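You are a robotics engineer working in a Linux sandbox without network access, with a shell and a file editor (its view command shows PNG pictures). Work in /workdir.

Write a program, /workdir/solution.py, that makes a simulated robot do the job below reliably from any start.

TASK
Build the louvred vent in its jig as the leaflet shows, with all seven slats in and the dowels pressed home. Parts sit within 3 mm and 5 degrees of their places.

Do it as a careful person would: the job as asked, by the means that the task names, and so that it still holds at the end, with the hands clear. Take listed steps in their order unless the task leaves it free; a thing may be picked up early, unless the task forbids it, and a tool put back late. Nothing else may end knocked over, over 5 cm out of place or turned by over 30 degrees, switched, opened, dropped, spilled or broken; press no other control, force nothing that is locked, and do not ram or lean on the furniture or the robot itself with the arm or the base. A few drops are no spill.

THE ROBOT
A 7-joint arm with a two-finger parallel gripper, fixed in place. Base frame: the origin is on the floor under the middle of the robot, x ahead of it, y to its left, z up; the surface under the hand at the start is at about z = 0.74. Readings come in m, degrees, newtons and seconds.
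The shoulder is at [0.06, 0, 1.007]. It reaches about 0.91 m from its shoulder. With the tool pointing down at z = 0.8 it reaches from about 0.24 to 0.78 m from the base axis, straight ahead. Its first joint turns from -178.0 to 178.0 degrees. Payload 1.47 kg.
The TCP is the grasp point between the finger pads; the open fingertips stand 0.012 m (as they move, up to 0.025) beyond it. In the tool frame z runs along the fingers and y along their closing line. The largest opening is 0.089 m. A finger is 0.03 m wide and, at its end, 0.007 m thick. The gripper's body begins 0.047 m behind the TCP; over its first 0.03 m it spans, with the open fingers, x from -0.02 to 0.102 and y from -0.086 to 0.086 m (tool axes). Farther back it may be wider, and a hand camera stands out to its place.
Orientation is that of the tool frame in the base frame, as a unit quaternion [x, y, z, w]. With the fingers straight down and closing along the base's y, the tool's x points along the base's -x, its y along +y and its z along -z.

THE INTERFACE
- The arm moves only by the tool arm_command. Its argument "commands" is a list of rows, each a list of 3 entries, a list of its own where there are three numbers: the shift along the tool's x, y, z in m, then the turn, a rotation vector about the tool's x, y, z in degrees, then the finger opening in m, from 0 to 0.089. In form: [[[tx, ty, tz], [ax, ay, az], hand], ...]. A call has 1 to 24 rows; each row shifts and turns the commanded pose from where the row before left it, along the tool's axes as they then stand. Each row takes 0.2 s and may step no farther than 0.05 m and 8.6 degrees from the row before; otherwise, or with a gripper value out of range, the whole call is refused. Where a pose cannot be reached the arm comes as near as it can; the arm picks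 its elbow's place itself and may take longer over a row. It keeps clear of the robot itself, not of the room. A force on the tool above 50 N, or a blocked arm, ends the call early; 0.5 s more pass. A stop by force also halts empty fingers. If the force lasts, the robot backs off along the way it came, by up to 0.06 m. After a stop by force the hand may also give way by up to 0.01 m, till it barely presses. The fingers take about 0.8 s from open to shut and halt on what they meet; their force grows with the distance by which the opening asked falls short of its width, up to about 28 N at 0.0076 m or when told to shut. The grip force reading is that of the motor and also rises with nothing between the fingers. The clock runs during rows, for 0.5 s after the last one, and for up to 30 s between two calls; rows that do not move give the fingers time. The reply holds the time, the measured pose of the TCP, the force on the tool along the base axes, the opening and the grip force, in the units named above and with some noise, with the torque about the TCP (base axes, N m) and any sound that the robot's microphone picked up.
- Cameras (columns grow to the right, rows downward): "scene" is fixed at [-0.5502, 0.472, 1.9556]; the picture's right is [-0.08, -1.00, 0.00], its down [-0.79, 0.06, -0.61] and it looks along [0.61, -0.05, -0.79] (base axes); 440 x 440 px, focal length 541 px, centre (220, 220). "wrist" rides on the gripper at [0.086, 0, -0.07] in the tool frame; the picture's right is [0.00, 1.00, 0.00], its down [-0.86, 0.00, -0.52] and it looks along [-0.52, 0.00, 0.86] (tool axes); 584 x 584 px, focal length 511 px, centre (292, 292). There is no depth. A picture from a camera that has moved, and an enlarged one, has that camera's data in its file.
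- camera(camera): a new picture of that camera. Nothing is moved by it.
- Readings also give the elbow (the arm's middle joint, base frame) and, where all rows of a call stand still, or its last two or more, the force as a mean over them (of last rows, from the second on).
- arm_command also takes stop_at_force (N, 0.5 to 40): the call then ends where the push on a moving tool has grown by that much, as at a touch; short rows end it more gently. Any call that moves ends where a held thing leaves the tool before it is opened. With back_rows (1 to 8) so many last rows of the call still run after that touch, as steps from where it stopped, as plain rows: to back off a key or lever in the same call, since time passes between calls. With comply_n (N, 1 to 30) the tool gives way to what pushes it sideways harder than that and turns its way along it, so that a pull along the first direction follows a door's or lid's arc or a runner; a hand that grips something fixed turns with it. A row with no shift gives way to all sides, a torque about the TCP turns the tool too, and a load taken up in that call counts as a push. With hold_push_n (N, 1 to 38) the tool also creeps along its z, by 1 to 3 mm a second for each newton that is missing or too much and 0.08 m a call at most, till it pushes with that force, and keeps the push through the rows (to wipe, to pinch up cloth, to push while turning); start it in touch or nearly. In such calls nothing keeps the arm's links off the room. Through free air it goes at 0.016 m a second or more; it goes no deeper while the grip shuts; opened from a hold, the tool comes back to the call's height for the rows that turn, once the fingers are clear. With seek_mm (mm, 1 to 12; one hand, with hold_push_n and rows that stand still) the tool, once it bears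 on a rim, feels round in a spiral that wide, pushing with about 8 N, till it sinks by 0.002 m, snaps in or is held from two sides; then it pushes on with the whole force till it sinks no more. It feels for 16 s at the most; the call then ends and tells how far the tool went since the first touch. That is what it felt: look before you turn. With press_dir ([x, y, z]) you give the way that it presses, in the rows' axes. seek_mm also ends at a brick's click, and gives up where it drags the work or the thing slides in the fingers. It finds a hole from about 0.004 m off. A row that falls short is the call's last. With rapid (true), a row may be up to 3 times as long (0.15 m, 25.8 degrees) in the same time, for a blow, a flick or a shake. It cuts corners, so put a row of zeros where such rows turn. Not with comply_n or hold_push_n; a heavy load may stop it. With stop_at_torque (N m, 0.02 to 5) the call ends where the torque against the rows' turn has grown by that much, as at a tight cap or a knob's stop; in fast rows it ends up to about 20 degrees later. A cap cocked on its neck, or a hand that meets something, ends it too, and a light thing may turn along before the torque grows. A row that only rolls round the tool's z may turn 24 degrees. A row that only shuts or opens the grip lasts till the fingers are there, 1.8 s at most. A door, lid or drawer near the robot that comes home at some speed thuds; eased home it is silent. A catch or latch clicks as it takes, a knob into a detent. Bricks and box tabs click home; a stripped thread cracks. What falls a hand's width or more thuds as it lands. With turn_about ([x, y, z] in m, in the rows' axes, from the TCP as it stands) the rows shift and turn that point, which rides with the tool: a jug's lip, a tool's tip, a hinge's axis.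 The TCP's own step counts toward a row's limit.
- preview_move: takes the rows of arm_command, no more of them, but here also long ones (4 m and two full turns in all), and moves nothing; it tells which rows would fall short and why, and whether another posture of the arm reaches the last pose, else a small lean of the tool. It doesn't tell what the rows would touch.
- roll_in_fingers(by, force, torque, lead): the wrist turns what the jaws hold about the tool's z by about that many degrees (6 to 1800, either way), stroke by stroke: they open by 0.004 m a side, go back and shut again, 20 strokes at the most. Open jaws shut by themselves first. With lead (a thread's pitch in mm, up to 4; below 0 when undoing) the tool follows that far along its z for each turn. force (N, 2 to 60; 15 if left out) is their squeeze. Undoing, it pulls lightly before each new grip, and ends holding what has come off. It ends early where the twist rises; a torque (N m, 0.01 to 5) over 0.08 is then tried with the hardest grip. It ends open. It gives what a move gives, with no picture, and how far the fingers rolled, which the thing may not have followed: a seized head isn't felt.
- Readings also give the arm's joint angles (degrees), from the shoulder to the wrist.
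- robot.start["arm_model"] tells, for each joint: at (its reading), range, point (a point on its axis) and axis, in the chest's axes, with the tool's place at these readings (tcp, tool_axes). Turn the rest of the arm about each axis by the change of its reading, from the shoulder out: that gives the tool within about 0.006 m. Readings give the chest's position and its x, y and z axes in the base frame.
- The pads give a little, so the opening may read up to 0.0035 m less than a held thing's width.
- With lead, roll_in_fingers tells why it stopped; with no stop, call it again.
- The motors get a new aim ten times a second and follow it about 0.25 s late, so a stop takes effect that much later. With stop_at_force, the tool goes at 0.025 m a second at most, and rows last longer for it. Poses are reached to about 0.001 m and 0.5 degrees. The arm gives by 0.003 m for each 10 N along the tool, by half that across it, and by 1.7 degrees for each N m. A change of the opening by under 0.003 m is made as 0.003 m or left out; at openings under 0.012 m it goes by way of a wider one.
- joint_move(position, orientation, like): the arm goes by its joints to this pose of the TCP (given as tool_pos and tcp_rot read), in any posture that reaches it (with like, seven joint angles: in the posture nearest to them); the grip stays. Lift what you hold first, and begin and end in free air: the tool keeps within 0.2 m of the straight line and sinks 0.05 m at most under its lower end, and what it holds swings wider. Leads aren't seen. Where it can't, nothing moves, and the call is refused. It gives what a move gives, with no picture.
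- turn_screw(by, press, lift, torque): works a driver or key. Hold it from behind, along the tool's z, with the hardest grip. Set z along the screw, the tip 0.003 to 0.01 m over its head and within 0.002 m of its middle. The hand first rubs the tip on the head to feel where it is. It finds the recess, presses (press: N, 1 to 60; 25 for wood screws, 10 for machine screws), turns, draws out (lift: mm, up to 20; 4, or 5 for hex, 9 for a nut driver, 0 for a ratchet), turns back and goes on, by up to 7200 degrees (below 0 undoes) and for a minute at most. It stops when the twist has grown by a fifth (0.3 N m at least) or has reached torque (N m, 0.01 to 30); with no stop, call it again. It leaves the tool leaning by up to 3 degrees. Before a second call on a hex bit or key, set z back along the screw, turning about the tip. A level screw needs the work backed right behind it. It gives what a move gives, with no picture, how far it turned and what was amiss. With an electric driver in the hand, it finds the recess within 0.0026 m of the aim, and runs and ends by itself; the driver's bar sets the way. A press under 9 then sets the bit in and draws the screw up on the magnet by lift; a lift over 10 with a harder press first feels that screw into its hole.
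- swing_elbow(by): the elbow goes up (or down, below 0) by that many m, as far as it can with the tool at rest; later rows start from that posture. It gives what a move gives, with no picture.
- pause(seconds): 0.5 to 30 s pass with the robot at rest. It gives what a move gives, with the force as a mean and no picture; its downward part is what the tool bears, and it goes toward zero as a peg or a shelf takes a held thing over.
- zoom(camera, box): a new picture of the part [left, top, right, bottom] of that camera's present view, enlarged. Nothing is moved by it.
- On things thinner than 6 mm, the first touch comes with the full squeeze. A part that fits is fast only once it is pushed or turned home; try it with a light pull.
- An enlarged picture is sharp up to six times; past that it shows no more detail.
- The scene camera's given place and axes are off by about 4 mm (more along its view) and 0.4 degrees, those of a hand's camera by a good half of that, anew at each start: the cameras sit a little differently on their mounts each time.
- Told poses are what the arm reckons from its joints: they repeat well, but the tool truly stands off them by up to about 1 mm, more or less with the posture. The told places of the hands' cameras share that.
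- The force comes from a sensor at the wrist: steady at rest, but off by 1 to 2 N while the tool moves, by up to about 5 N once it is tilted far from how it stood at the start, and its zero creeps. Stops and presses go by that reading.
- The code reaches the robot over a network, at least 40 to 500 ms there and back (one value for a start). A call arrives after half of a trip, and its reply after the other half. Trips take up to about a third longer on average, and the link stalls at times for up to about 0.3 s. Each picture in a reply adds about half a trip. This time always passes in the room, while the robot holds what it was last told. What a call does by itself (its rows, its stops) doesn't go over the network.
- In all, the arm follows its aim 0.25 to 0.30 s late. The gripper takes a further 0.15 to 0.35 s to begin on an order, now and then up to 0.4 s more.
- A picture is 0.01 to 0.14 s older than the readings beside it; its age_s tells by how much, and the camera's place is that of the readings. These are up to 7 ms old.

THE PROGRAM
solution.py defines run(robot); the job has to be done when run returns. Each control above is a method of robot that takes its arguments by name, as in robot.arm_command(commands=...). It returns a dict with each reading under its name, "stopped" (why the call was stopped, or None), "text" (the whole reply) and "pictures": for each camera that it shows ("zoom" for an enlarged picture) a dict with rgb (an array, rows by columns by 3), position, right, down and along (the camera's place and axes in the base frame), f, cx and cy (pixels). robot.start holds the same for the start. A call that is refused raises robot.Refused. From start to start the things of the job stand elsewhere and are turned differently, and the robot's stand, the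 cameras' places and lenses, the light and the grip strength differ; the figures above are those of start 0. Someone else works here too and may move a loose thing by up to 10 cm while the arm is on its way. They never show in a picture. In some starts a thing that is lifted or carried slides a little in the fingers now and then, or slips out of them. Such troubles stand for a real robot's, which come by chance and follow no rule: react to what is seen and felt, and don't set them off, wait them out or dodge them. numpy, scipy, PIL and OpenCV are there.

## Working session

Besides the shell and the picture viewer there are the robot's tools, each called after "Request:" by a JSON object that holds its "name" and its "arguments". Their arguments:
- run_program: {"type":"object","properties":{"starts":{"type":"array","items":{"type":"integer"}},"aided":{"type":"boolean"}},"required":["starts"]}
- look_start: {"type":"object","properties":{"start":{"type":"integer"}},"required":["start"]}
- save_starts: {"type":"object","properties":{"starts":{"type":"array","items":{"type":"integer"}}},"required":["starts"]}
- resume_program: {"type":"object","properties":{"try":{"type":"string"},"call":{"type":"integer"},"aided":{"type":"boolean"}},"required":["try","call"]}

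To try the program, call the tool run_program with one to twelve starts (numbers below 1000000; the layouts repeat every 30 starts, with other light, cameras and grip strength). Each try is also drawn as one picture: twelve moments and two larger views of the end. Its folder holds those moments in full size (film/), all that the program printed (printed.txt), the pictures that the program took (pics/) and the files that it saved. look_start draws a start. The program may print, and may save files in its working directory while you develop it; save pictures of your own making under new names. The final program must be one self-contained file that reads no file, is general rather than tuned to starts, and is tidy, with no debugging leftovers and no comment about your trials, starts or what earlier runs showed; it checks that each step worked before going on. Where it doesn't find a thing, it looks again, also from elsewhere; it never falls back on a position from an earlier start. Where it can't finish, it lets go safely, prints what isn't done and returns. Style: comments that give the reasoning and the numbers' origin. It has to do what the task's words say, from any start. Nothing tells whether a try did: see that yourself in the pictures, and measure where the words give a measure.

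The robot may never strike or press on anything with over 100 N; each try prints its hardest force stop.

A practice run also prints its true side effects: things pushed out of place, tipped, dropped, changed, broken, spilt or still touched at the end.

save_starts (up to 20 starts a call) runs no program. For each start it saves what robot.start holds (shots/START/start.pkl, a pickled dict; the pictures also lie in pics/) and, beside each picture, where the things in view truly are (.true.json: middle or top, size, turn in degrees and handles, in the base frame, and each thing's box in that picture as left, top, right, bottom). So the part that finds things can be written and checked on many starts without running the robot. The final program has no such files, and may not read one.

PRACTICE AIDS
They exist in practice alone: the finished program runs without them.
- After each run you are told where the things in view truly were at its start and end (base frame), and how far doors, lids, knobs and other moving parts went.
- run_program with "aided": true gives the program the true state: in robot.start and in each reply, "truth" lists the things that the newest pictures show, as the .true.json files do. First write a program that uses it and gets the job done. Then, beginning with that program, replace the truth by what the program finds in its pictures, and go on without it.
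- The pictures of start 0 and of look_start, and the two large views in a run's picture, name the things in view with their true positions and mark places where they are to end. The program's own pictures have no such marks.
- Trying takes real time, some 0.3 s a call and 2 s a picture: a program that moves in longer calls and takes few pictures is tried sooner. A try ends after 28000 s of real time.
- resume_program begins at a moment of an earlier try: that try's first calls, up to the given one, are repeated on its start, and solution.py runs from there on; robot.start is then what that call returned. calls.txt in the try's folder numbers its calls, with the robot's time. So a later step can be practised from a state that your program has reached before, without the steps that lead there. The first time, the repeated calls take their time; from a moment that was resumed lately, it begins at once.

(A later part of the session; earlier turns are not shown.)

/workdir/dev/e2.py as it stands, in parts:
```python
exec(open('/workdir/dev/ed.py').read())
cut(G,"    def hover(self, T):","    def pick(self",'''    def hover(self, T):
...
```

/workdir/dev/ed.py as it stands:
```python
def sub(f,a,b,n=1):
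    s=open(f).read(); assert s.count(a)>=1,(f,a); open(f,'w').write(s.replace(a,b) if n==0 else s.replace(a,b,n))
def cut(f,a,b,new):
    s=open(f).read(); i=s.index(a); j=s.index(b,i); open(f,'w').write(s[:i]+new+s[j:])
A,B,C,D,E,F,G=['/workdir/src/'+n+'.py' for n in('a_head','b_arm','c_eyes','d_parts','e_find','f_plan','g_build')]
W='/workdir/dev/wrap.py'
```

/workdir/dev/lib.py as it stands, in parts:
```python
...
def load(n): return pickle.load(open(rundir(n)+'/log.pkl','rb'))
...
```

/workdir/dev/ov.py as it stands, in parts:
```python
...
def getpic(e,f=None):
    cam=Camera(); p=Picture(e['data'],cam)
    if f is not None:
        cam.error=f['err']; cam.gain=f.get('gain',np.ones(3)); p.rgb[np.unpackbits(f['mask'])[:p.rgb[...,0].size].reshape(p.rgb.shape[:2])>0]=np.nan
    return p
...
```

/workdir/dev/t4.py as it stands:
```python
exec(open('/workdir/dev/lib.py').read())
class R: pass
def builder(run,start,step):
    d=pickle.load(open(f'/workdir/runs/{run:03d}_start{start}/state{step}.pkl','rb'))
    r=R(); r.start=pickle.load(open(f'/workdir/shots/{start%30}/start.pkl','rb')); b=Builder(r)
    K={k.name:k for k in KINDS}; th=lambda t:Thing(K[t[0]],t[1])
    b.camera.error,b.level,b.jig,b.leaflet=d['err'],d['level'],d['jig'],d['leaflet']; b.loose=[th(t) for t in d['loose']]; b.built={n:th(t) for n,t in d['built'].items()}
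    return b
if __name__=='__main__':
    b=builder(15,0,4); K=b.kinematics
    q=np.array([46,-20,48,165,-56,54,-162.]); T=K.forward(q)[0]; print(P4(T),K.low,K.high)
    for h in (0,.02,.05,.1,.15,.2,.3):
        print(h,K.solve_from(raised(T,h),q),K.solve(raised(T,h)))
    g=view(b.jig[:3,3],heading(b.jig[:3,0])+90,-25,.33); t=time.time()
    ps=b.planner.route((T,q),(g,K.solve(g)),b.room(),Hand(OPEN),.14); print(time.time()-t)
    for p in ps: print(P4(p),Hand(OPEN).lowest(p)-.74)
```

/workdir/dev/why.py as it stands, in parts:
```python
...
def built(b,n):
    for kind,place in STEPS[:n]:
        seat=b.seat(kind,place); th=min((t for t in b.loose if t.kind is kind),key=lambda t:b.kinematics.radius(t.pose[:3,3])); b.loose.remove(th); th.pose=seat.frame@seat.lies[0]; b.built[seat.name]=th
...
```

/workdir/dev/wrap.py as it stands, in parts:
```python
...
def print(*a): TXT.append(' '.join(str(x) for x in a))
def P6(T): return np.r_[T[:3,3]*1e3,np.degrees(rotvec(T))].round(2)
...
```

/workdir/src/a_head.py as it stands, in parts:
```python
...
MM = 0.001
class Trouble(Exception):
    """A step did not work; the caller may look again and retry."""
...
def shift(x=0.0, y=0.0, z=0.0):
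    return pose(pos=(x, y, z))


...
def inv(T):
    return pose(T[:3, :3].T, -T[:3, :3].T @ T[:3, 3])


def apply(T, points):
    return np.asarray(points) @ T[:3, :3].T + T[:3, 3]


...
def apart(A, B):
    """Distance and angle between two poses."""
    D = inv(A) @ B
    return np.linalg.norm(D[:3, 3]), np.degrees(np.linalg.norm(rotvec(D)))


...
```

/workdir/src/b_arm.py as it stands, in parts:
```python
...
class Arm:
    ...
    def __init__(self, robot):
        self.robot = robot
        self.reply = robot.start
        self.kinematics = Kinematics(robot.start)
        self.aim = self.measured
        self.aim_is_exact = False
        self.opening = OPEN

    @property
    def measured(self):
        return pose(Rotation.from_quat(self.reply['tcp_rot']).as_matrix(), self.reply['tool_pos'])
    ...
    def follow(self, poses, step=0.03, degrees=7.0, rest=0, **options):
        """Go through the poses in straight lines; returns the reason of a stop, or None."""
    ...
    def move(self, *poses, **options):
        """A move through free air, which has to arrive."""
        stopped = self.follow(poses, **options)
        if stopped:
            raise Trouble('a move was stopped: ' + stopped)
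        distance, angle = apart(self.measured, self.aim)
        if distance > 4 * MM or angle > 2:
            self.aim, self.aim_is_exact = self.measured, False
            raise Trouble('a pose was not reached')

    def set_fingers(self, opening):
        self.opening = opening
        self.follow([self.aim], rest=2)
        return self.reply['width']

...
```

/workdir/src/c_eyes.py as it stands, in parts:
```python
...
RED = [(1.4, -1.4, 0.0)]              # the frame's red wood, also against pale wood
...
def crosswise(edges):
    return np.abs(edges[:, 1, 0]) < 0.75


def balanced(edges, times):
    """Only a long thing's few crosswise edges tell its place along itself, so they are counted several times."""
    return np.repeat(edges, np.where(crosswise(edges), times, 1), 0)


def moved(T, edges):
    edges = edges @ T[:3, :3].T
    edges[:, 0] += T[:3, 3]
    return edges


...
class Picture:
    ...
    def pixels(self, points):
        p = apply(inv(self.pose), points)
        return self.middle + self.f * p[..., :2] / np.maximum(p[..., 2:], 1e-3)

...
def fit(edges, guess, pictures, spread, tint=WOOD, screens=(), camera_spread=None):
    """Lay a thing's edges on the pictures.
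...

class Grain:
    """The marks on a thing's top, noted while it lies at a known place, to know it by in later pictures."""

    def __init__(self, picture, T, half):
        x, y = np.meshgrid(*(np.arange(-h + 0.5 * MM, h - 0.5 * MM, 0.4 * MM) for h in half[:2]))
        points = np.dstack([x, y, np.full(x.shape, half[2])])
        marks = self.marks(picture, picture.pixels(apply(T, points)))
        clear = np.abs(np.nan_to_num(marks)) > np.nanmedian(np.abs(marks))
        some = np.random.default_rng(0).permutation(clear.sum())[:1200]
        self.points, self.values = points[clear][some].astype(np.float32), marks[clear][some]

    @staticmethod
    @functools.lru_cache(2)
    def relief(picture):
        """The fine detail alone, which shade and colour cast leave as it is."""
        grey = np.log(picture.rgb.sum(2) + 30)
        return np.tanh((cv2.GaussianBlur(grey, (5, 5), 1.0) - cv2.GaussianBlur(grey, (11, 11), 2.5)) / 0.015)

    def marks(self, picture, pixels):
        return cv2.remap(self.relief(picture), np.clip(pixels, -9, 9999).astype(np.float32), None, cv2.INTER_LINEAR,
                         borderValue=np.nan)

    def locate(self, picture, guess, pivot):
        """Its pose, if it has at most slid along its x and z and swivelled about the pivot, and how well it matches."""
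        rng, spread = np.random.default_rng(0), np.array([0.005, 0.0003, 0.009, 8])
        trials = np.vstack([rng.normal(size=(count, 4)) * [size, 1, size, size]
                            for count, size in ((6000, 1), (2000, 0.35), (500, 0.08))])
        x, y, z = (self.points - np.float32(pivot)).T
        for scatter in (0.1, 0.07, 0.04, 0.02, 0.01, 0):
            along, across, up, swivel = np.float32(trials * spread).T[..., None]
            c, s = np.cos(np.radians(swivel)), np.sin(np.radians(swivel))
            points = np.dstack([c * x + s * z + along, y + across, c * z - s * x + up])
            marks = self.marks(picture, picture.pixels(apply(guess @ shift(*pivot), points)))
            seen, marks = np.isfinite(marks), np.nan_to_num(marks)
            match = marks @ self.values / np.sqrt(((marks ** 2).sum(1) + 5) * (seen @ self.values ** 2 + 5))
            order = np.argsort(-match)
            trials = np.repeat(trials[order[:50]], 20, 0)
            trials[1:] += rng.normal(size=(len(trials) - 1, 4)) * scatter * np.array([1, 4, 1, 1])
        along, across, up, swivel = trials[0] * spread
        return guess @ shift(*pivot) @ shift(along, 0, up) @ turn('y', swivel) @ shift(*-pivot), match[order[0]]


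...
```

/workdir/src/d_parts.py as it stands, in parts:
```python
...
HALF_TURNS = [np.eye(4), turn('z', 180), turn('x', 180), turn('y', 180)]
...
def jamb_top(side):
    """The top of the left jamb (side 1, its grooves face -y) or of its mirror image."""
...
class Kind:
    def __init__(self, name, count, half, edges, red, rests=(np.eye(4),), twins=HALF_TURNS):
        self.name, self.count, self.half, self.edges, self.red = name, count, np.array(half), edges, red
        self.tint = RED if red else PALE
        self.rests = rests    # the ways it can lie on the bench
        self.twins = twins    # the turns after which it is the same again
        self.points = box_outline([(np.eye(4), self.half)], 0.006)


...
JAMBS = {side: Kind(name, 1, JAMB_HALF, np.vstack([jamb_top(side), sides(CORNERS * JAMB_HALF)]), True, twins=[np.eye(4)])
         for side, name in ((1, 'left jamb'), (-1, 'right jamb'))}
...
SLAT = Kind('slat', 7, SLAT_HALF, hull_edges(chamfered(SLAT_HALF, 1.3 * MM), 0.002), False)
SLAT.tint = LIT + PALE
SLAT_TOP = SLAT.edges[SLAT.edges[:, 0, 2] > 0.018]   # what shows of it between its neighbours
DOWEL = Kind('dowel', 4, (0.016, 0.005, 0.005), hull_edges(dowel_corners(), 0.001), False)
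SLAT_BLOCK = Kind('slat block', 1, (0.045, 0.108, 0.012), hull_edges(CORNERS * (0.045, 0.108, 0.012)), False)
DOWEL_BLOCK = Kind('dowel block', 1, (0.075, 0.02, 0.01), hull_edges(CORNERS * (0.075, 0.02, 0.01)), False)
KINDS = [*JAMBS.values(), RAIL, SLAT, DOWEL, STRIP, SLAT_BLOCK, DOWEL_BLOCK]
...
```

View /workdir/pics/v.png

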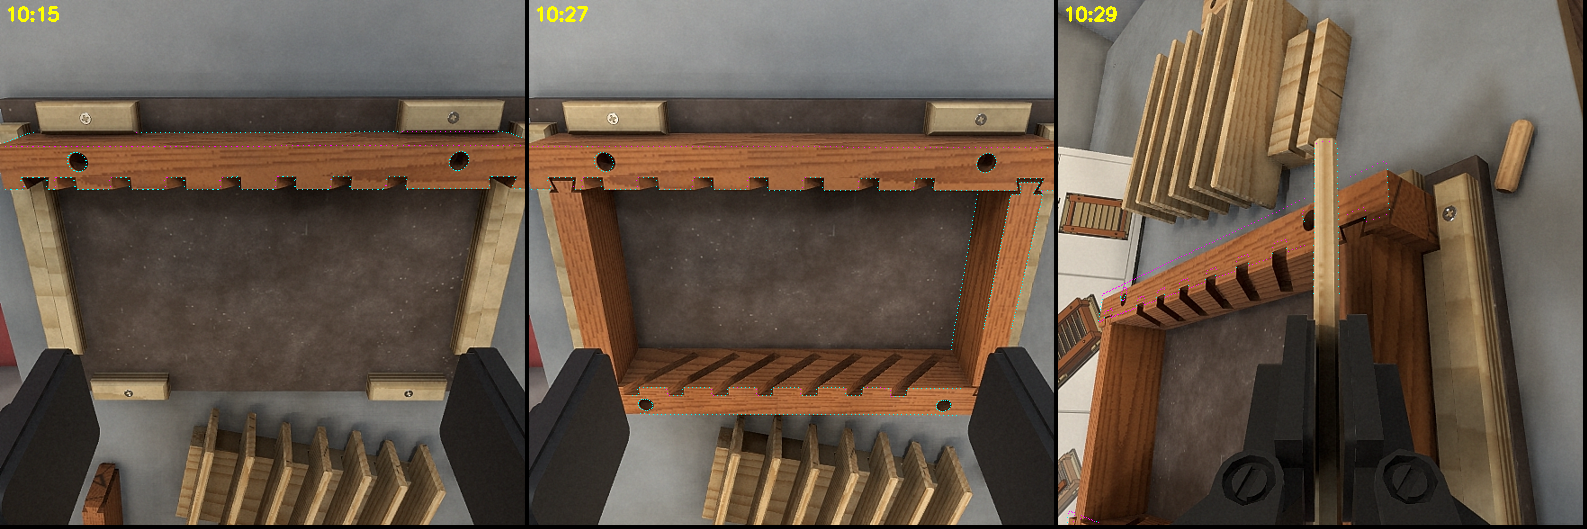

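```bash
cd /workdir && grep -a -B2 "see_frame" runs/017_start10/log.txt | grep -v "see_hold\|--" | sed 's/  */ /g' | cut -c1-120 | tail -9; cat > /tmp/t.py <<'EOF'
exec(open("/workdir/dev/t4.py").read().rsplit("\nif __name__",1)[0])
exec(open("/workdir/dev/ov.py").read().rsplit("\nif __name__",1)[0])
b=builder(17,10,4); L=load('17:10')
for i in (29,30):
    e=L[i]; p=getpic(e,e['fits'][0]); print(i,{k:v for k,v in e['data'].items() if k in('age_s','f')})
    c=p.tool
    edges=np.vstack([moved(inv(c)@b.built[k.name].pose,jamb_top(s)) for s,k in JAMBS.items()])
    T,sh,n=fit(edges,c,[p],[.004,.004,.004,2,2,2],RED); print(P6(inv(c)@T),sh,n)
EOF
OMP_NUM_THREADS=1 python /tmp/t.py; sed -n 107,113p runs/017_start10/calls.txt
```

```text
 fit see_frame pic 21 d [ 0.58 2.14 -0.32 0. 0. 0.07] share 0.96 n 113
 at [580.5 33.5 858.8 90.5] q [ -19 19 19 114 12 49 -100] off [-1.05 0.4 0.03]
 fit see_frame pic 25 d [ 0.21 -0.53 -0.1 0. 0. 0. ] share 0.69 n 49
 at [ 279.8 64.7 853.6 -129.6] q [ 9 -14 57 163 -42 71 -156] off [-0.75 -0.48 -0.33]
 fit see_frame pic 29 d [-0.27 -0.01 -0.21 0. 0. -0.01] share 0.11 n 30
 at [ 279.7 66.9 853.2 -129.6] q [ 11 -12 55 162 -43 72 -154] off [ 0.51 0.29 -0.31]
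 fit see_frame pic 51 d [ 0.02 0.02 -0.06 0. 0. 0. ] share 0.12 n 34
 at [ 279.6 65.2 853.3 -129.9] q [ 11 -13 55 162 -42 72 -155] off [ 0.05 -0.34 -0.67]
 fit see_frame pic 71 d [-0.02 0.01 -0.11 0. 0. 0. ] share 0.12 n 33
29 {'f': 510.8, 'age_s': 0.053}
[-2.58  0.36 -2.71 -0.03 -0.12 -0.08] 0.8552631578947368 260
30 {'f': 510.8, 'age_s': 0.047}
[-2.56 -0.18 -2.61 -0.15 -0.24 -0.02] 0.8657718120805369 258
107 234.7 s arm_command
108 240.4 s arm_command
109 245.0 s arm_command
110 245.2 s camera
111 246.8 s arm_command
112 250.0 s arm_command
113 250.3 s camera
```

```bash
cd /workdir && cat > /tmp/e.py <<'EOF'
exec(open('/workdir/dev/ed.py').read())
# ---- arm
sub(B,"""                self.aim_is_exact = False
                return self.reply['stopped']
""","""                self.aim_is_exact = False
                if 'left the tool' in self.reply['stopped']:
                    raise Trouble('the part slipped out of the fingers')
                return self.reply['stopped']
""")
cut(B,"        distance, angle = apart(self.measured, self.aim)\n        if distance > 4","    def set_fingers",'''        # At rest the tool stands within about 1 mm and 0.7 degrees; after a wide swing it needs time to get there.
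        for limit in (1.2, 1.6, 2.5, 4):
            distance, angle = apart(self.measured, self.aim)
            if distance < limit * MM and angle < 0.7 * limit:
                return
            self.follow([self.aim])
        self.aim, self.aim_is_exact = self.measured, False
        raise Trouble('a pose was not reached')

''')
# ---- eyes
cut(C,"        clear = np.abs(np.nan_to_num(marks))","    @staticmethod","""        clear = np.abs(np.nan_to_num(marks)) > np.nanmedian(np.abs(marks))
        self.points, self.values = points[clear].astype(np.float32), marks[clear]

""")
sub(C,"""        x, y, z = (self.points - np.float32(pivot)).T
        for scatter in (0.1, 0.07, 0.04, 0.02, 0.01, 0):""","""        in_view = np.isfinite(self.marks(picture, picture.pixels(apply(guess, self.points[:, None]))))[:, 0]
        some = rng.permutation(np.nonzero(in_view)[0])[:700]
        (x, y, z), values = (self.points[some] - np.float32(pivot)).T, self.values[some]
        if len(some) < 100:
            return guess, 0.0
        for scatter in (0.1, 0.07, 0.05, 0.03, 0.02, 0.01, 0):""")
sub(C,"match = marks @ self.values / np.sqrt(((marks ** 2).sum(1) + 5) * (seen @ self.values ** 2 + 5))","match = marks @ values / np.sqrt(((marks ** 2).sum(1) + 5) * (seen @ values ** 2 + 5))")
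sub(C,"""            trials[1:] += rng.normal(size=(len(trials) - 1, 4)) * scatter * np.array([1, 4, 1, 1])
""","""            # Half of the new trials step along differences of good ones, which follows a narrow ridge.
            trials[1::2] += rng.normal(size=(500, 4)) * scatter * np.array([1, 4, 1, 1])
            trials[2::2] += (rng.permutation(trials) - rng.permutation(trials))[2::2] * 0.7
""")
sub(C,'''class Grain:''','''def fit_closely(edges, guess, picture, spread, tint, screens=()):
    """Like fit, but None unless the crosswise edges agree too; the long ones match anywhere along a thing."""
    T, share, count = fit(edges, guess, [picture], spread, tint, screens)
    _, ends_share, _ = fit(edges[crosswise(edges)], T, [picture], np.zeros(6), tint, screens)
    return T if share > 0.4 and count > 20 and ends_share > 0.35 else None


class Grain:''')
# ---- parts
sub(D,"rests=(np.eye(4),), twins=HALF_TURNS):","twins=HALF_TURNS):")
sub(D,"""        self.rests = rests    # the ways it can lie on the bench
""","""        self.close = balanced(edges, 2)   # the edges for close pictures
""")
sub(D,"""SLAT_TOP = SLAT.edges[SLAT.edges[:, 0, 2] > 0.018]   # what shows of it between its neighbours
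""","""SLAT_TOP = SLAT.edges[SLAT.edges[:, 0, 2] > 0.018]   # what shows of it between its neighbours
SLAT.close = balanced(SLAT_TOP[np.abs(SLAT_TOP[:, 1, 2]) < 0.9], 8)
""")
EOF
python /tmp/e.py; cat > dev/h7.py <<'EOF'
# pick fits from perturbed guesses
exec(open("/workdir/dev/ov.py").read().rsplit("\nif __name__",1)[0])
out=[]
for s in eval(sys.argv[1]):
    L=load('17:%d'%s)
    for i,e in enumerate(L):
        for f in e['fits']:
            if f['who']!='pick': continue
            kind=SLAT if len(f['edges'])==len(SLAT_TOP) else [k for k in KINDS if len(k.edges)==len(f['edges']) and np.abs(f['edges']-k.edges).max()<1e-5][0]
            p=getpic(e,f); sp=np.array(f['spread']); sp[0]=.003; r=[]
            for dx in (0,.004,-.004):
                T,sh,n=fit(kind.close,f['guess']@shift(dx),[p],sp,kind.tint,f['screens'])
                r.append(P6(inv(f['T'])@T)[0])
                if dx==0: es=fit(kind.close[crosswise(kind.close)],T,[p],np.zeros(6),kind.tint,f['screens'])[1:]; s0=sh
            out.append((s,i,kind.name[-4:],np.array(r),s0,*es))
for k in sorted({r[2] for r in out}):
    r=[x for x in out if x[2]==k]; print(k,len(r),'dx sd %.2f'%np.std([x[3][0] for x in r]),'share',np.percentile([x[4] for x in r],[10,50]),'ends',np.percentile([x[5] for x in r],[10,50]))
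    print('   ','; '.join('%d:%d %s (%.2f %.2f %d)'%(x[0],x[1],x[3].round(1),*x[4:]) for x in r if np.ptp(x[3])>.5 or abs(x[3][0])>1 or x[5]<.5 or x[4]<.6))
EOF
export OMP_NUM_THREADS=1 OPENBLAS_NUM_THREADS=1; python dev/h7.py '[0,1,3,4,7,8]' >/tmp/a.txt & python dev/h7.py '[9,10,11,13,15,19]' > /tmp/b.txt; wait; cat /tmp/a.txt /tmp/b.txt
```

```text
jamb 15 dx sd 0.11 share [0.5098 0.7708] ends [0.1818 0.6364]
    3:12 [-0.  4. -4.] (0.00 0.00 0); 4:26 [ 0.   4.3 -7.5] (0.34 0.00 0); 7:16 [ 0.1  0.2 -0. ] (0.77 0.45 40)
owel 7 dx sd 0.15 share [0.9385 0.9615] ends [0.8667 0.9167]
    1:82 [-0.   0.  -0.6] (0.90 0.79 38); 1:100 [-0.4  0.  -0.5] (0.96 0.92 44)
rail 10 dx sd 0.34 share [0.7659 0.7996] ends [0.5143 0.6714]
    0:20 [-0.   0.1 -0.7] (0.77 0.51 36); 0:24 [ 0.   1.2 -0. ] (0.81 0.69 48); 7:20 [ 0.5  0.6 -0. ] (0.77 0.51 36); 7:24 [ 0.2  0.6 -0.6] (0.80 0.63 44); 8:20 [-0.7  0.3 -0.9] (0.75 0.51 36); 8:24 [-0.6  0.1 -1. ] (0.81 0.71 50)
slat 26 dx sd 0.79 share [0.9766 1.    ] ends [1. 1.]
    1:28 [-2.5 -1.8 -2.6] (1.00 1.00 64); 4:49 [ 1.   1.1 -4. ] (1.00 1.00 32); 4:53 [ 1.1  1.2 -3.9] (1.00 1.00 32); 7:28 [1.1 1.1 1. ] (0.98 1.00 32); 7:44 [ 0.1  0.1 -4.2] (1.00 1.00 32); 7:61 [-0.9  4.  -0.9] (1.00 1.00 32); 7:69 [ 1.3  1.4 -3.9] (1.00 1.00 32); 7:85 [-1.8  3.7 -1.8] (1.00 1.00 32); 8:60 [-0.1  3.8 -0.1] (1.00 1.00 32)
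jamb 14 dx sd 0.08 share [0.766  0.8401] ends [0.5555 0.6512]
    9:12 [-0.   0.7 -0.7] (0.90 0.66 50); 9:23 [-0.1  0.6 -1.1] (0.86 0.58 44); 11:19 [-0.1  0.7 -0.3] (0.84 0.63 48); 11:25 [ 0.   0.4 -0.2] (0.79 0.55 48); 15:11 [-0.   0.4 -0.2] (0.84 0.66 50); 15:30 [-0.   0.8 -0.2] (0.84 0.65 48); 19:12 [ 0.1  0.5 -0.2] (0.80 0.65 68)
owel 16 dx sd 0.55 share [0.6594 0.9904] ends [0.5417 0.9792]
    15:118 [ 0.   4.6 -4.1] (0.39 0.12 6); 15:136 [ 2.3  6.1 -3.4] (0.38 0.25 12)
rail 13 dx sd 0.37 share [0.7494 0.8362] ends [0.424  0.7143]
    10:20 [0.  0.6 0. ] (0.90 0.71 24); 11:29 [-0.7 -0.5 -1.1] (0.81 0.63 44); 13:24 [-0.   0.  -0.1] (0.74 0.39 24); 13:36 [-0.7  0.1 -7.6] (0.64 0.13 8); 15:40 [-0.7  0.  -1.1] (0.79 0.57 40); 15:44 [-0.7  0.4 -0.1] (0.83 0.63 44); 19:28 [ 0.4  0.5 -0. ] (0.84 0.71 50)
slat 17 dx sd 1.10 share [0.9449 1.    ] ends [0.825 1.   ]
    10:28 [1.3 1.3 1.2] (1.00 1.00 32); 10:50 [-1.4 -1.3 -1.4] (1.00 1.00 32); 15:48 [-1.8 -1.7 -1.8] (1.00 1.00 32); 15:68 [ 2.6  2.6 -3.8] (1.00 1.00 64); 19:36 [-2.6 -1.8 -2.7] (0.89 0.62 40); 19:48 [0.  0.6 0. ] (0.96 0.88 56)
```

```bash
cd /workdir; wc -l src/*.py; cat src/a_head.py src/b_arm.py
```

```text
  137 src/a_head.py
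  219 src/b_arm.py
  288 src/c_eyes.py
  111 src/d_parts.py
  115 src/e_find.py
  222 src/f_plan.py
  497 src/g_build.py
 1589 total
"""Build the louvred vent: two jambs, two end rails, seven slats, four dowels, two cover strips.

Poses are 4 x 4 matrices in the base frame, lengths are metres and angles degrees.
The jig's frame has its origin in the middle of the plate's top, x along the jambs and away
from the robot, y to the left and z up.
"""
import functools
import itertools
import re

import cv2
import numpy as np
import scipy.fft
from scipy.ndimage import gaussian_filter1d, maximum_filter1d
from scipy.spatial import ConvexHull
from scipy.spatial.transform import Rotation

MM = 0.001


class Trouble(Exception):
    """A step did not work; the caller may look again and retry."""


# ---------------------------------------------------------------------------- poses

def pose(rot=None, pos=(0, 0, 0)):
    T = np.eye(4)
    if rot is not None:
        T[:3, :3] = rot
    T[:3, 3] = pos
    return T


def shift(x=0.0, y=0.0, z=0.0):
    return pose(pos=(x, y, z))


def turn(axis, degrees):
    return pose(Rotation.from_euler(axis, degrees, degrees=True).as_matrix())


def nudge(v):
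    """A pose from a shift (m) and a rotation vector (rad)."""
    return pose(Rotation.from_rotvec(v[3:]).as_matrix(), v[:3])


def inv(T):
    return pose(T[:3, :3].T, -T[:3, :3].T @ T[:3, 3])


def apply(T, points):
    return np.asarray(points) @ T[:3, :3].T + T[:3, 3]


def rotvec(T):
    return Rotation.from_matrix(T[:3, :3]).as_rotvec()


def apart(A, B):
    """Distance and angle between two poses."""
    D = inv(A) @ B
    return np.linalg.norm(D[:3, 3]), np.degrees(np.linalg.norm(rotvec(D)))


def between(A, B, s):
    """The pose a fraction s of the way from A to B."""
    rot = A[:3, :3] @ Rotation.from_rotvec(s * rotvec(inv(A) @ B)).as_matrix()
    return pose(rot, A[:3, 3] + s * (B[:3, 3] - A[:3, 3]))


def flat(x, y, z, heading):
    return shift(x, y, z) @ turn('z', heading)


def heading(v):
    return np.degrees(np.arctan2(v[1], v[0]))


def wrap(degrees):
    return (degrees + 180) % 360 - 180


def raised(T, by):
    return shift(z=by) @ T


def box(x, y, z):
    """A box from its three spans, as (pose, half sizes)."""
    spans = np.array([x, y, z], float)
    return pose(pos=spans.mean(1)), np.abs(spans[:, 1] - spans[:, 0]) / 2


def placed(T, boxes):
    return [(T @ B, half) for B, half in boxes]


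CORNERS = np.array(list(itertools.product((-1, 1), repeat=3)), float)


def box_outline(boxes, spacing):
    """Points along the twelve edges of each box."""
    points = []
    for B, half in boxes:
        for axis in range(3):
            along = np.linspace(-1, 1, 2 + int(2 * half[axis] / spacing))
            for corner in CORNERS[CORNERS[:, axis] > 0]:
                line = np.tile(corner, (len(along), 1))
                line[:, axis] = along
                points.append(apply(B, line * half))
    return np.vstack(points)


def gap(points, boxes):
    """Least distance from the points to the boxes, below zero inside one."""
    middle = points.mean(0)
    reach = np.linalg.norm(points - middle, axis=1).max()
    least = 0.05
    for B, half in boxes:
        if np.linalg.norm(np.maximum(np.abs((middle - B[:3, 3]) @ B[:3, :3]) - half, 0)) - reach > max(least, 0):
            continue
        out = np.abs((points - B[:3, 3]) @ B[:3, :3]) - half
        least = min(least, (np.linalg.norm(np.maximum(out, 0), axis=1) + np.minimum(out.max(1), 0)).min())
    return least


def hidden(eye, points, boxes):
    """Which points have a box between them and the eye."""
    blocked = np.zeros(len(points), bool)
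    for B, half in boxes:
        origin = (eye - B[:3, 3]) @ B[:3, :3]
        rays = (points - eye) @ B[:3, :3]
        rays[np.abs(rays) < 1e-9] = 1e-9
        a, b = (-half - origin) / rays, (half - origin) / rays
        enter, leave = np.minimum(a, b).max(1), np.maximum(a, b).min(1)
        blocked |= (enter < leave) & (leave > 0) & (enter < 1)
    return blocked


# ---------------------------------------------------------------------------- the hand and the arm

OPEN = 0.089
DOWN = turn('x', 180)  # fingers down, the camera on the +x side
STRAIGHT = 23          # joint 4 with the arm stretched
CAMERA_TILT = 31.15    # the wrist camera looks this far from the fingers' direction
WRIST_CAMERA = shift(0.0856, 0, -0.0696) @ turn('y', -CAMERA_TILT) @ turn('z', 90)


def tip(opening):
    """How far the fingertips stand beyond the TCP; the linkage swings them along an arc."""
    return np.interp(opening, [0, 0.02, 0.045, 0.07, OPEN], [0.0244, 0.0252, 0.0236, 0.0185, 0.0124])


def finger_boxes(opening):
    """Pads, their backing and the linkage in the tool frame, as measured on the hand's outline."""
    t, w = tip(opening), opening / 2
    elbow_y = np.interp(opening, [0, 0.02, 0.045, OPEN], [0.051, 0.061, 0.071, 0.086])
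    elbow_z = np.interp(opening, [0, 0.02, 0.045, OPEN], [-0.036, -0.041, -0.049, -0.066])
    boxes = []
    for side in (-1, 1):
        boxes += [box((-0.016, 0.016), (side * w, side * (w + 0.007)), (t - 0.040, t)),
                  box((-0.008, 0.008), (side * (w + 0.007), side * (w + 0.0135)), (t - 0.050, t - 0.008)),
                  box((-0.014, 0.014), (side * (w + 0.004), side * (w + 0.016)), (t - 0.066, t - 0.038))]
        a, b = np.array([0, side * (w + 0.014), t - 0.047]), np.array([0, side * elbow_y, elbow_z])
        slope = np.degrees(np.arctan2(b[2] - a[2], b[1] - a[1]))
        boxes.append((shift(*(a + b) / 2) @ turn('x', slope) @ shift(z=-side * 0.006),
                      np.array([0.007, np.linalg.norm(b - a) / 2, 0.007])))
    return boxes


BODY_BOXES = [box((-0.028, 0.028), (-0.052, 0.052), (-0.080, -0.047)),
              box((-0.036, 0.036), (-0.052, 0.052), (-0.150, -0.080)),
              box((-0.058, -0.034), (-0.017, 0.017), (-0.120, -0.080)),   # the cable's plug
              box((0.071, 0.108), (-0.014, 0.014), (-0.100, -0.063)),     # the camera
              box((-0.045, 0.045), (-0.045, 0.045), (-0.290, -0.150))]    # the last wrist link
BODY_POINTS = box_outline(BODY_BOXES, 0.008)


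class Hand:
    """The hand at one opening, with what it holds, as boxes and as points on their edges."""

    def __init__(self, opening, load=()):
        fingers = finger_boxes(opening)
        self.boxes = fingers + BODY_BOXES + list(load)
        self.points = np.vstack([box_outline(fingers + list(load), 0.005), BODY_POINTS])

    def lowest(self, T):
        return (self.points @ T[2, :3]).min() + T[2, 3]


bare_hand = functools.cache(Hand)


class Kinematics:
    """The arm's model from robot.start, used to choose poses that it reaches in an easy posture."""

    def __init__(self, start):
        model, chest = start['arm_model'], np.array(start['chest position'])
        self.zero = np.array(model['at'])
        self.low, self.high = np.array(model['range']).T + [[5], [-5]]
        self.points = np.array(model['point']) + chest
        self.axes = np.array(model['axis']) / np.linalg.norm(model['axis'], axis=1)[:, None]
        self.tool = pose(Rotation.from_matrix(np.array(model['tool_axes']).T).as_matrix(), model['tcp'] + chest)
        self.shoulder = self.points[1]

    def forward(self, q):
        """The tool's pose, and a point on and the direction of each joint's axis."""
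        turns = Rotation.from_rotvec(self.axes * np.radians(q - self.zero)[:, None]).as_matrix()
        R, t = np.eye(3), np.zeros(3)
        points, axes = np.empty((7, 3)), np.empty((7, 3))
        for i in range(7):
            points[i], axes[i] = R @ self.points[i] + t, R @ self.axes[i]
            R = R @ turns[i]
            t = points[i] - R @ self.points[i]
        return pose(R, t) @ self.tool, points, axes

    def bearing(self, point):
        return heading(point - self.shoulder)

    def radius(self, point):
        return np.linalg.norm((point - self.shoulder)[:2])

    def solve_from(self, T, q, bend=15):
        """Damped Newton steps with joint 3 held, since it only swings the elbow.

        The elbow has to stay bent by `bend`; 15 degrees leave 6 mm of reach for the model's error.
        """
        q, free = np.array(q, float), [0, 1, 3, 4, 5, 6]
        for _ in range(30):
            now, points, axes = self.forward(q)
            error = np.r_[T[:3, 3] - now[:3, 3], 0.3 * rotvec(T @ inv(now))]
            if np.linalg.norm(error) < 0.3 * MM:
                return q if q[3] > STRAIGHT + bend else None
            J = np.vstack([np.cross(axes, now[:3, 3] - points).T, 0.3 * axes.T])[:, free]
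            step = np.degrees(np.linalg.solve(J.T @ J + 2e-4 * np.eye(6), J.T @ error))
            q[free] += step * min(1, 25 / np.abs(step).max())
            q = np.clip(q, self.low, self.high)
        return None

    def solve(self, T, strict=True):
        """Joint angles that reach T with the elbow up and, if strict, the wrist bent inward; or None."""
        behind = apply(T, (0, 0, -0.247))  # where the last joint's axis passes the wrist
        span = np.linalg.norm(behind - self.shoulder)
        if strict and (not 0.17 < span < 0.72 or self.radius(behind) < 0.13):
            return None
        arm = [self.bearing(behind), np.interp(span, (0.2, 0.45, 0.7), (-30, 5, 65)), 0,
               np.interp(span, (0.2, 0.45, 0.7), (170, 125, 30))]
        wrist = self.forward(np.r_[arm, 0, 0, 0])[0][:3, :3].T @ T[:3, :3]
        q5, q6, q7 = heading(-wrist[:, 2]), np.degrees(np.arccos(wrist[2, 2])), -heading(wrist[2])
        for roll in (q7, -np.sign(q7) * 165)[:1 + (abs(q7) > 150)]:
            q = self.solve_from(T, np.clip(arm + [q5, q6, roll], self.low, self.high), 15 if strict else 5)
            if q is not None and (not strict or q[3] < 175 and q[5] > 12 and abs(q[4]) < 120):
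                return q
        return None

    @staticmethod
    def strain(q):
        """Zero for an easy posture, about one where the arm is nearly stretched or folded or a joint near its end."""
        return (np.maximum([(60 - q[3]) / 20, (q[3] - 155) / 15, (30 - q[5]) / 20, (abs(q[4]) - 80) / 40,
                            (abs(q[6]) - 155) / 15], 0) ** 2).sum()

    def link_points(self, q):
        """The centre line of the forearm and wrist; these links are about 0.05 m in radius."""
        points = self.forward(q)[1]
        return np.vstack([np.linspace(points[3], points[4], 8), np.linspace(points[4], points[6], 4)])


class Arm:
    """Sends rows. They are relative to the commanded pose, so that pose is kept here as `aim`."""

    def __init__(self, robot):
        self.robot = robot
        self.reply = robot.start
        self.kinematics = Kinematics(robot.start)
        self.aim = self.measured
        self.aim_is_exact = False
        self.opening = OPEN

    @property
    def measured(self):
        return pose(Rotation.from_quat(self.reply['tcp_rot']).as_matrix(), self.reply['tool_pos'])

    @property
    def joints(self):
        return np.array(self.reply['joint angles'])

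    def follow(self, poses, step=0.03, degrees=7.0, rest=0, **options):
        """Go through the poses in straight lines; returns the reason of a stop, or None."""
        path = [self.aim]
        for T in poses:
            start = path[-1]
            distance, angle = apart(start, T)
            count = int(max(1, np.ceil(distance / step - 1e-6), np.ceil(angle / degrees - 1e-6)))
            path += [between(start, T, (i + 1) / count) for i in range(count)]
        path += [path[-1]] * rest
        for first in range(0, len(path) - 1, 24):
            part = path[first:first + 25]
            steps = [inv(A) @ B for A, B in zip(part, part[1:])]
            rows = [[D[:3, 3].tolist(), np.degrees(rotvec(D)).tolist(), float(self.opening)] for D in steps]
            self.reply = self.robot.arm_command(commands=rows, **options)
            self.aim = part[-1]
            if self.reply['stopped']:
                self.aim = self.stopped_at(part)
                self.aim_is_exact = False
                if 'left the tool' in self.reply['stopped']:
                    raise Trouble('the part slipped out of the fingers')
                return self.reply['stopped']
            if 'out of reach' in self.reply['text']:
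                self.aim, self.aim_is_exact = self.measured, False
                raise Trouble('a pose is out of reach')
        return None

    def stopped_at(self, path):
        """After a stop at a touch the commanded pose lies on the row's line, abreast of the tool."""
        row = re.search(r'row (\d+)', self.reply['stopped'])
        if not row or "row's line" not in self.reply['stopped']:
            return self.measured
        A, B = path[int(row.group(1)) - 1], path[int(row.group(1))]
        line = B[:3, 3] - A[:3, 3]
        if np.linalg.norm(line) < 1e-6:
            return B
        along = (self.measured[:3, 3] - A[:3, 3]) @ line / (line @ line)
        return pose(B[:3, :3], A[:3, 3] + along * line)

    def move(self, *poses, **options):
        """A move through free air, which has to arrive."""
        stopped = self.follow(poses, **options)
        if stopped:
            raise Trouble('a move was stopped: ' + stopped)
        # At rest the tool stands within about 1 mm and 0.7 degrees; after a wide swing it needs time to get there.
        for limit in (1.2, 1.6, 2.5, 4):
            distance, angle = apart(self.measured, self.aim)
            if distance < limit * MM and angle < 0.7 * limit:
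                return
            self.follow([self.aim])
        self.aim, self.aim_is_exact = self.measured, False
        raise Trouble('a pose was not reached')

    def set_fingers(self, opening):
        self.opening = opening
        self.follow([self.aim], rest=2)
        return self.reply['width']

    def take_posture(self, q):
        """In free air: take the planned posture, which also makes `aim` exact again."""
        if self.aim_is_exact and np.abs(self.joints - q).max() < 12:
            return
        try:
            self.reply = self.robot.joint_move(position=self.aim[:3, 3].tolist(), like=q.tolist(),
                                               orientation=Rotation.from_matrix(self.aim[:3, :3]).as_quat().tolist())
        except self.robot.Refused:
            return
        self.aim_is_exact = not self.reply['stopped']
        if self.reply['stopped']:
            self.aim = self.measured
            raise Trouble('a change of posture was stopped')
```

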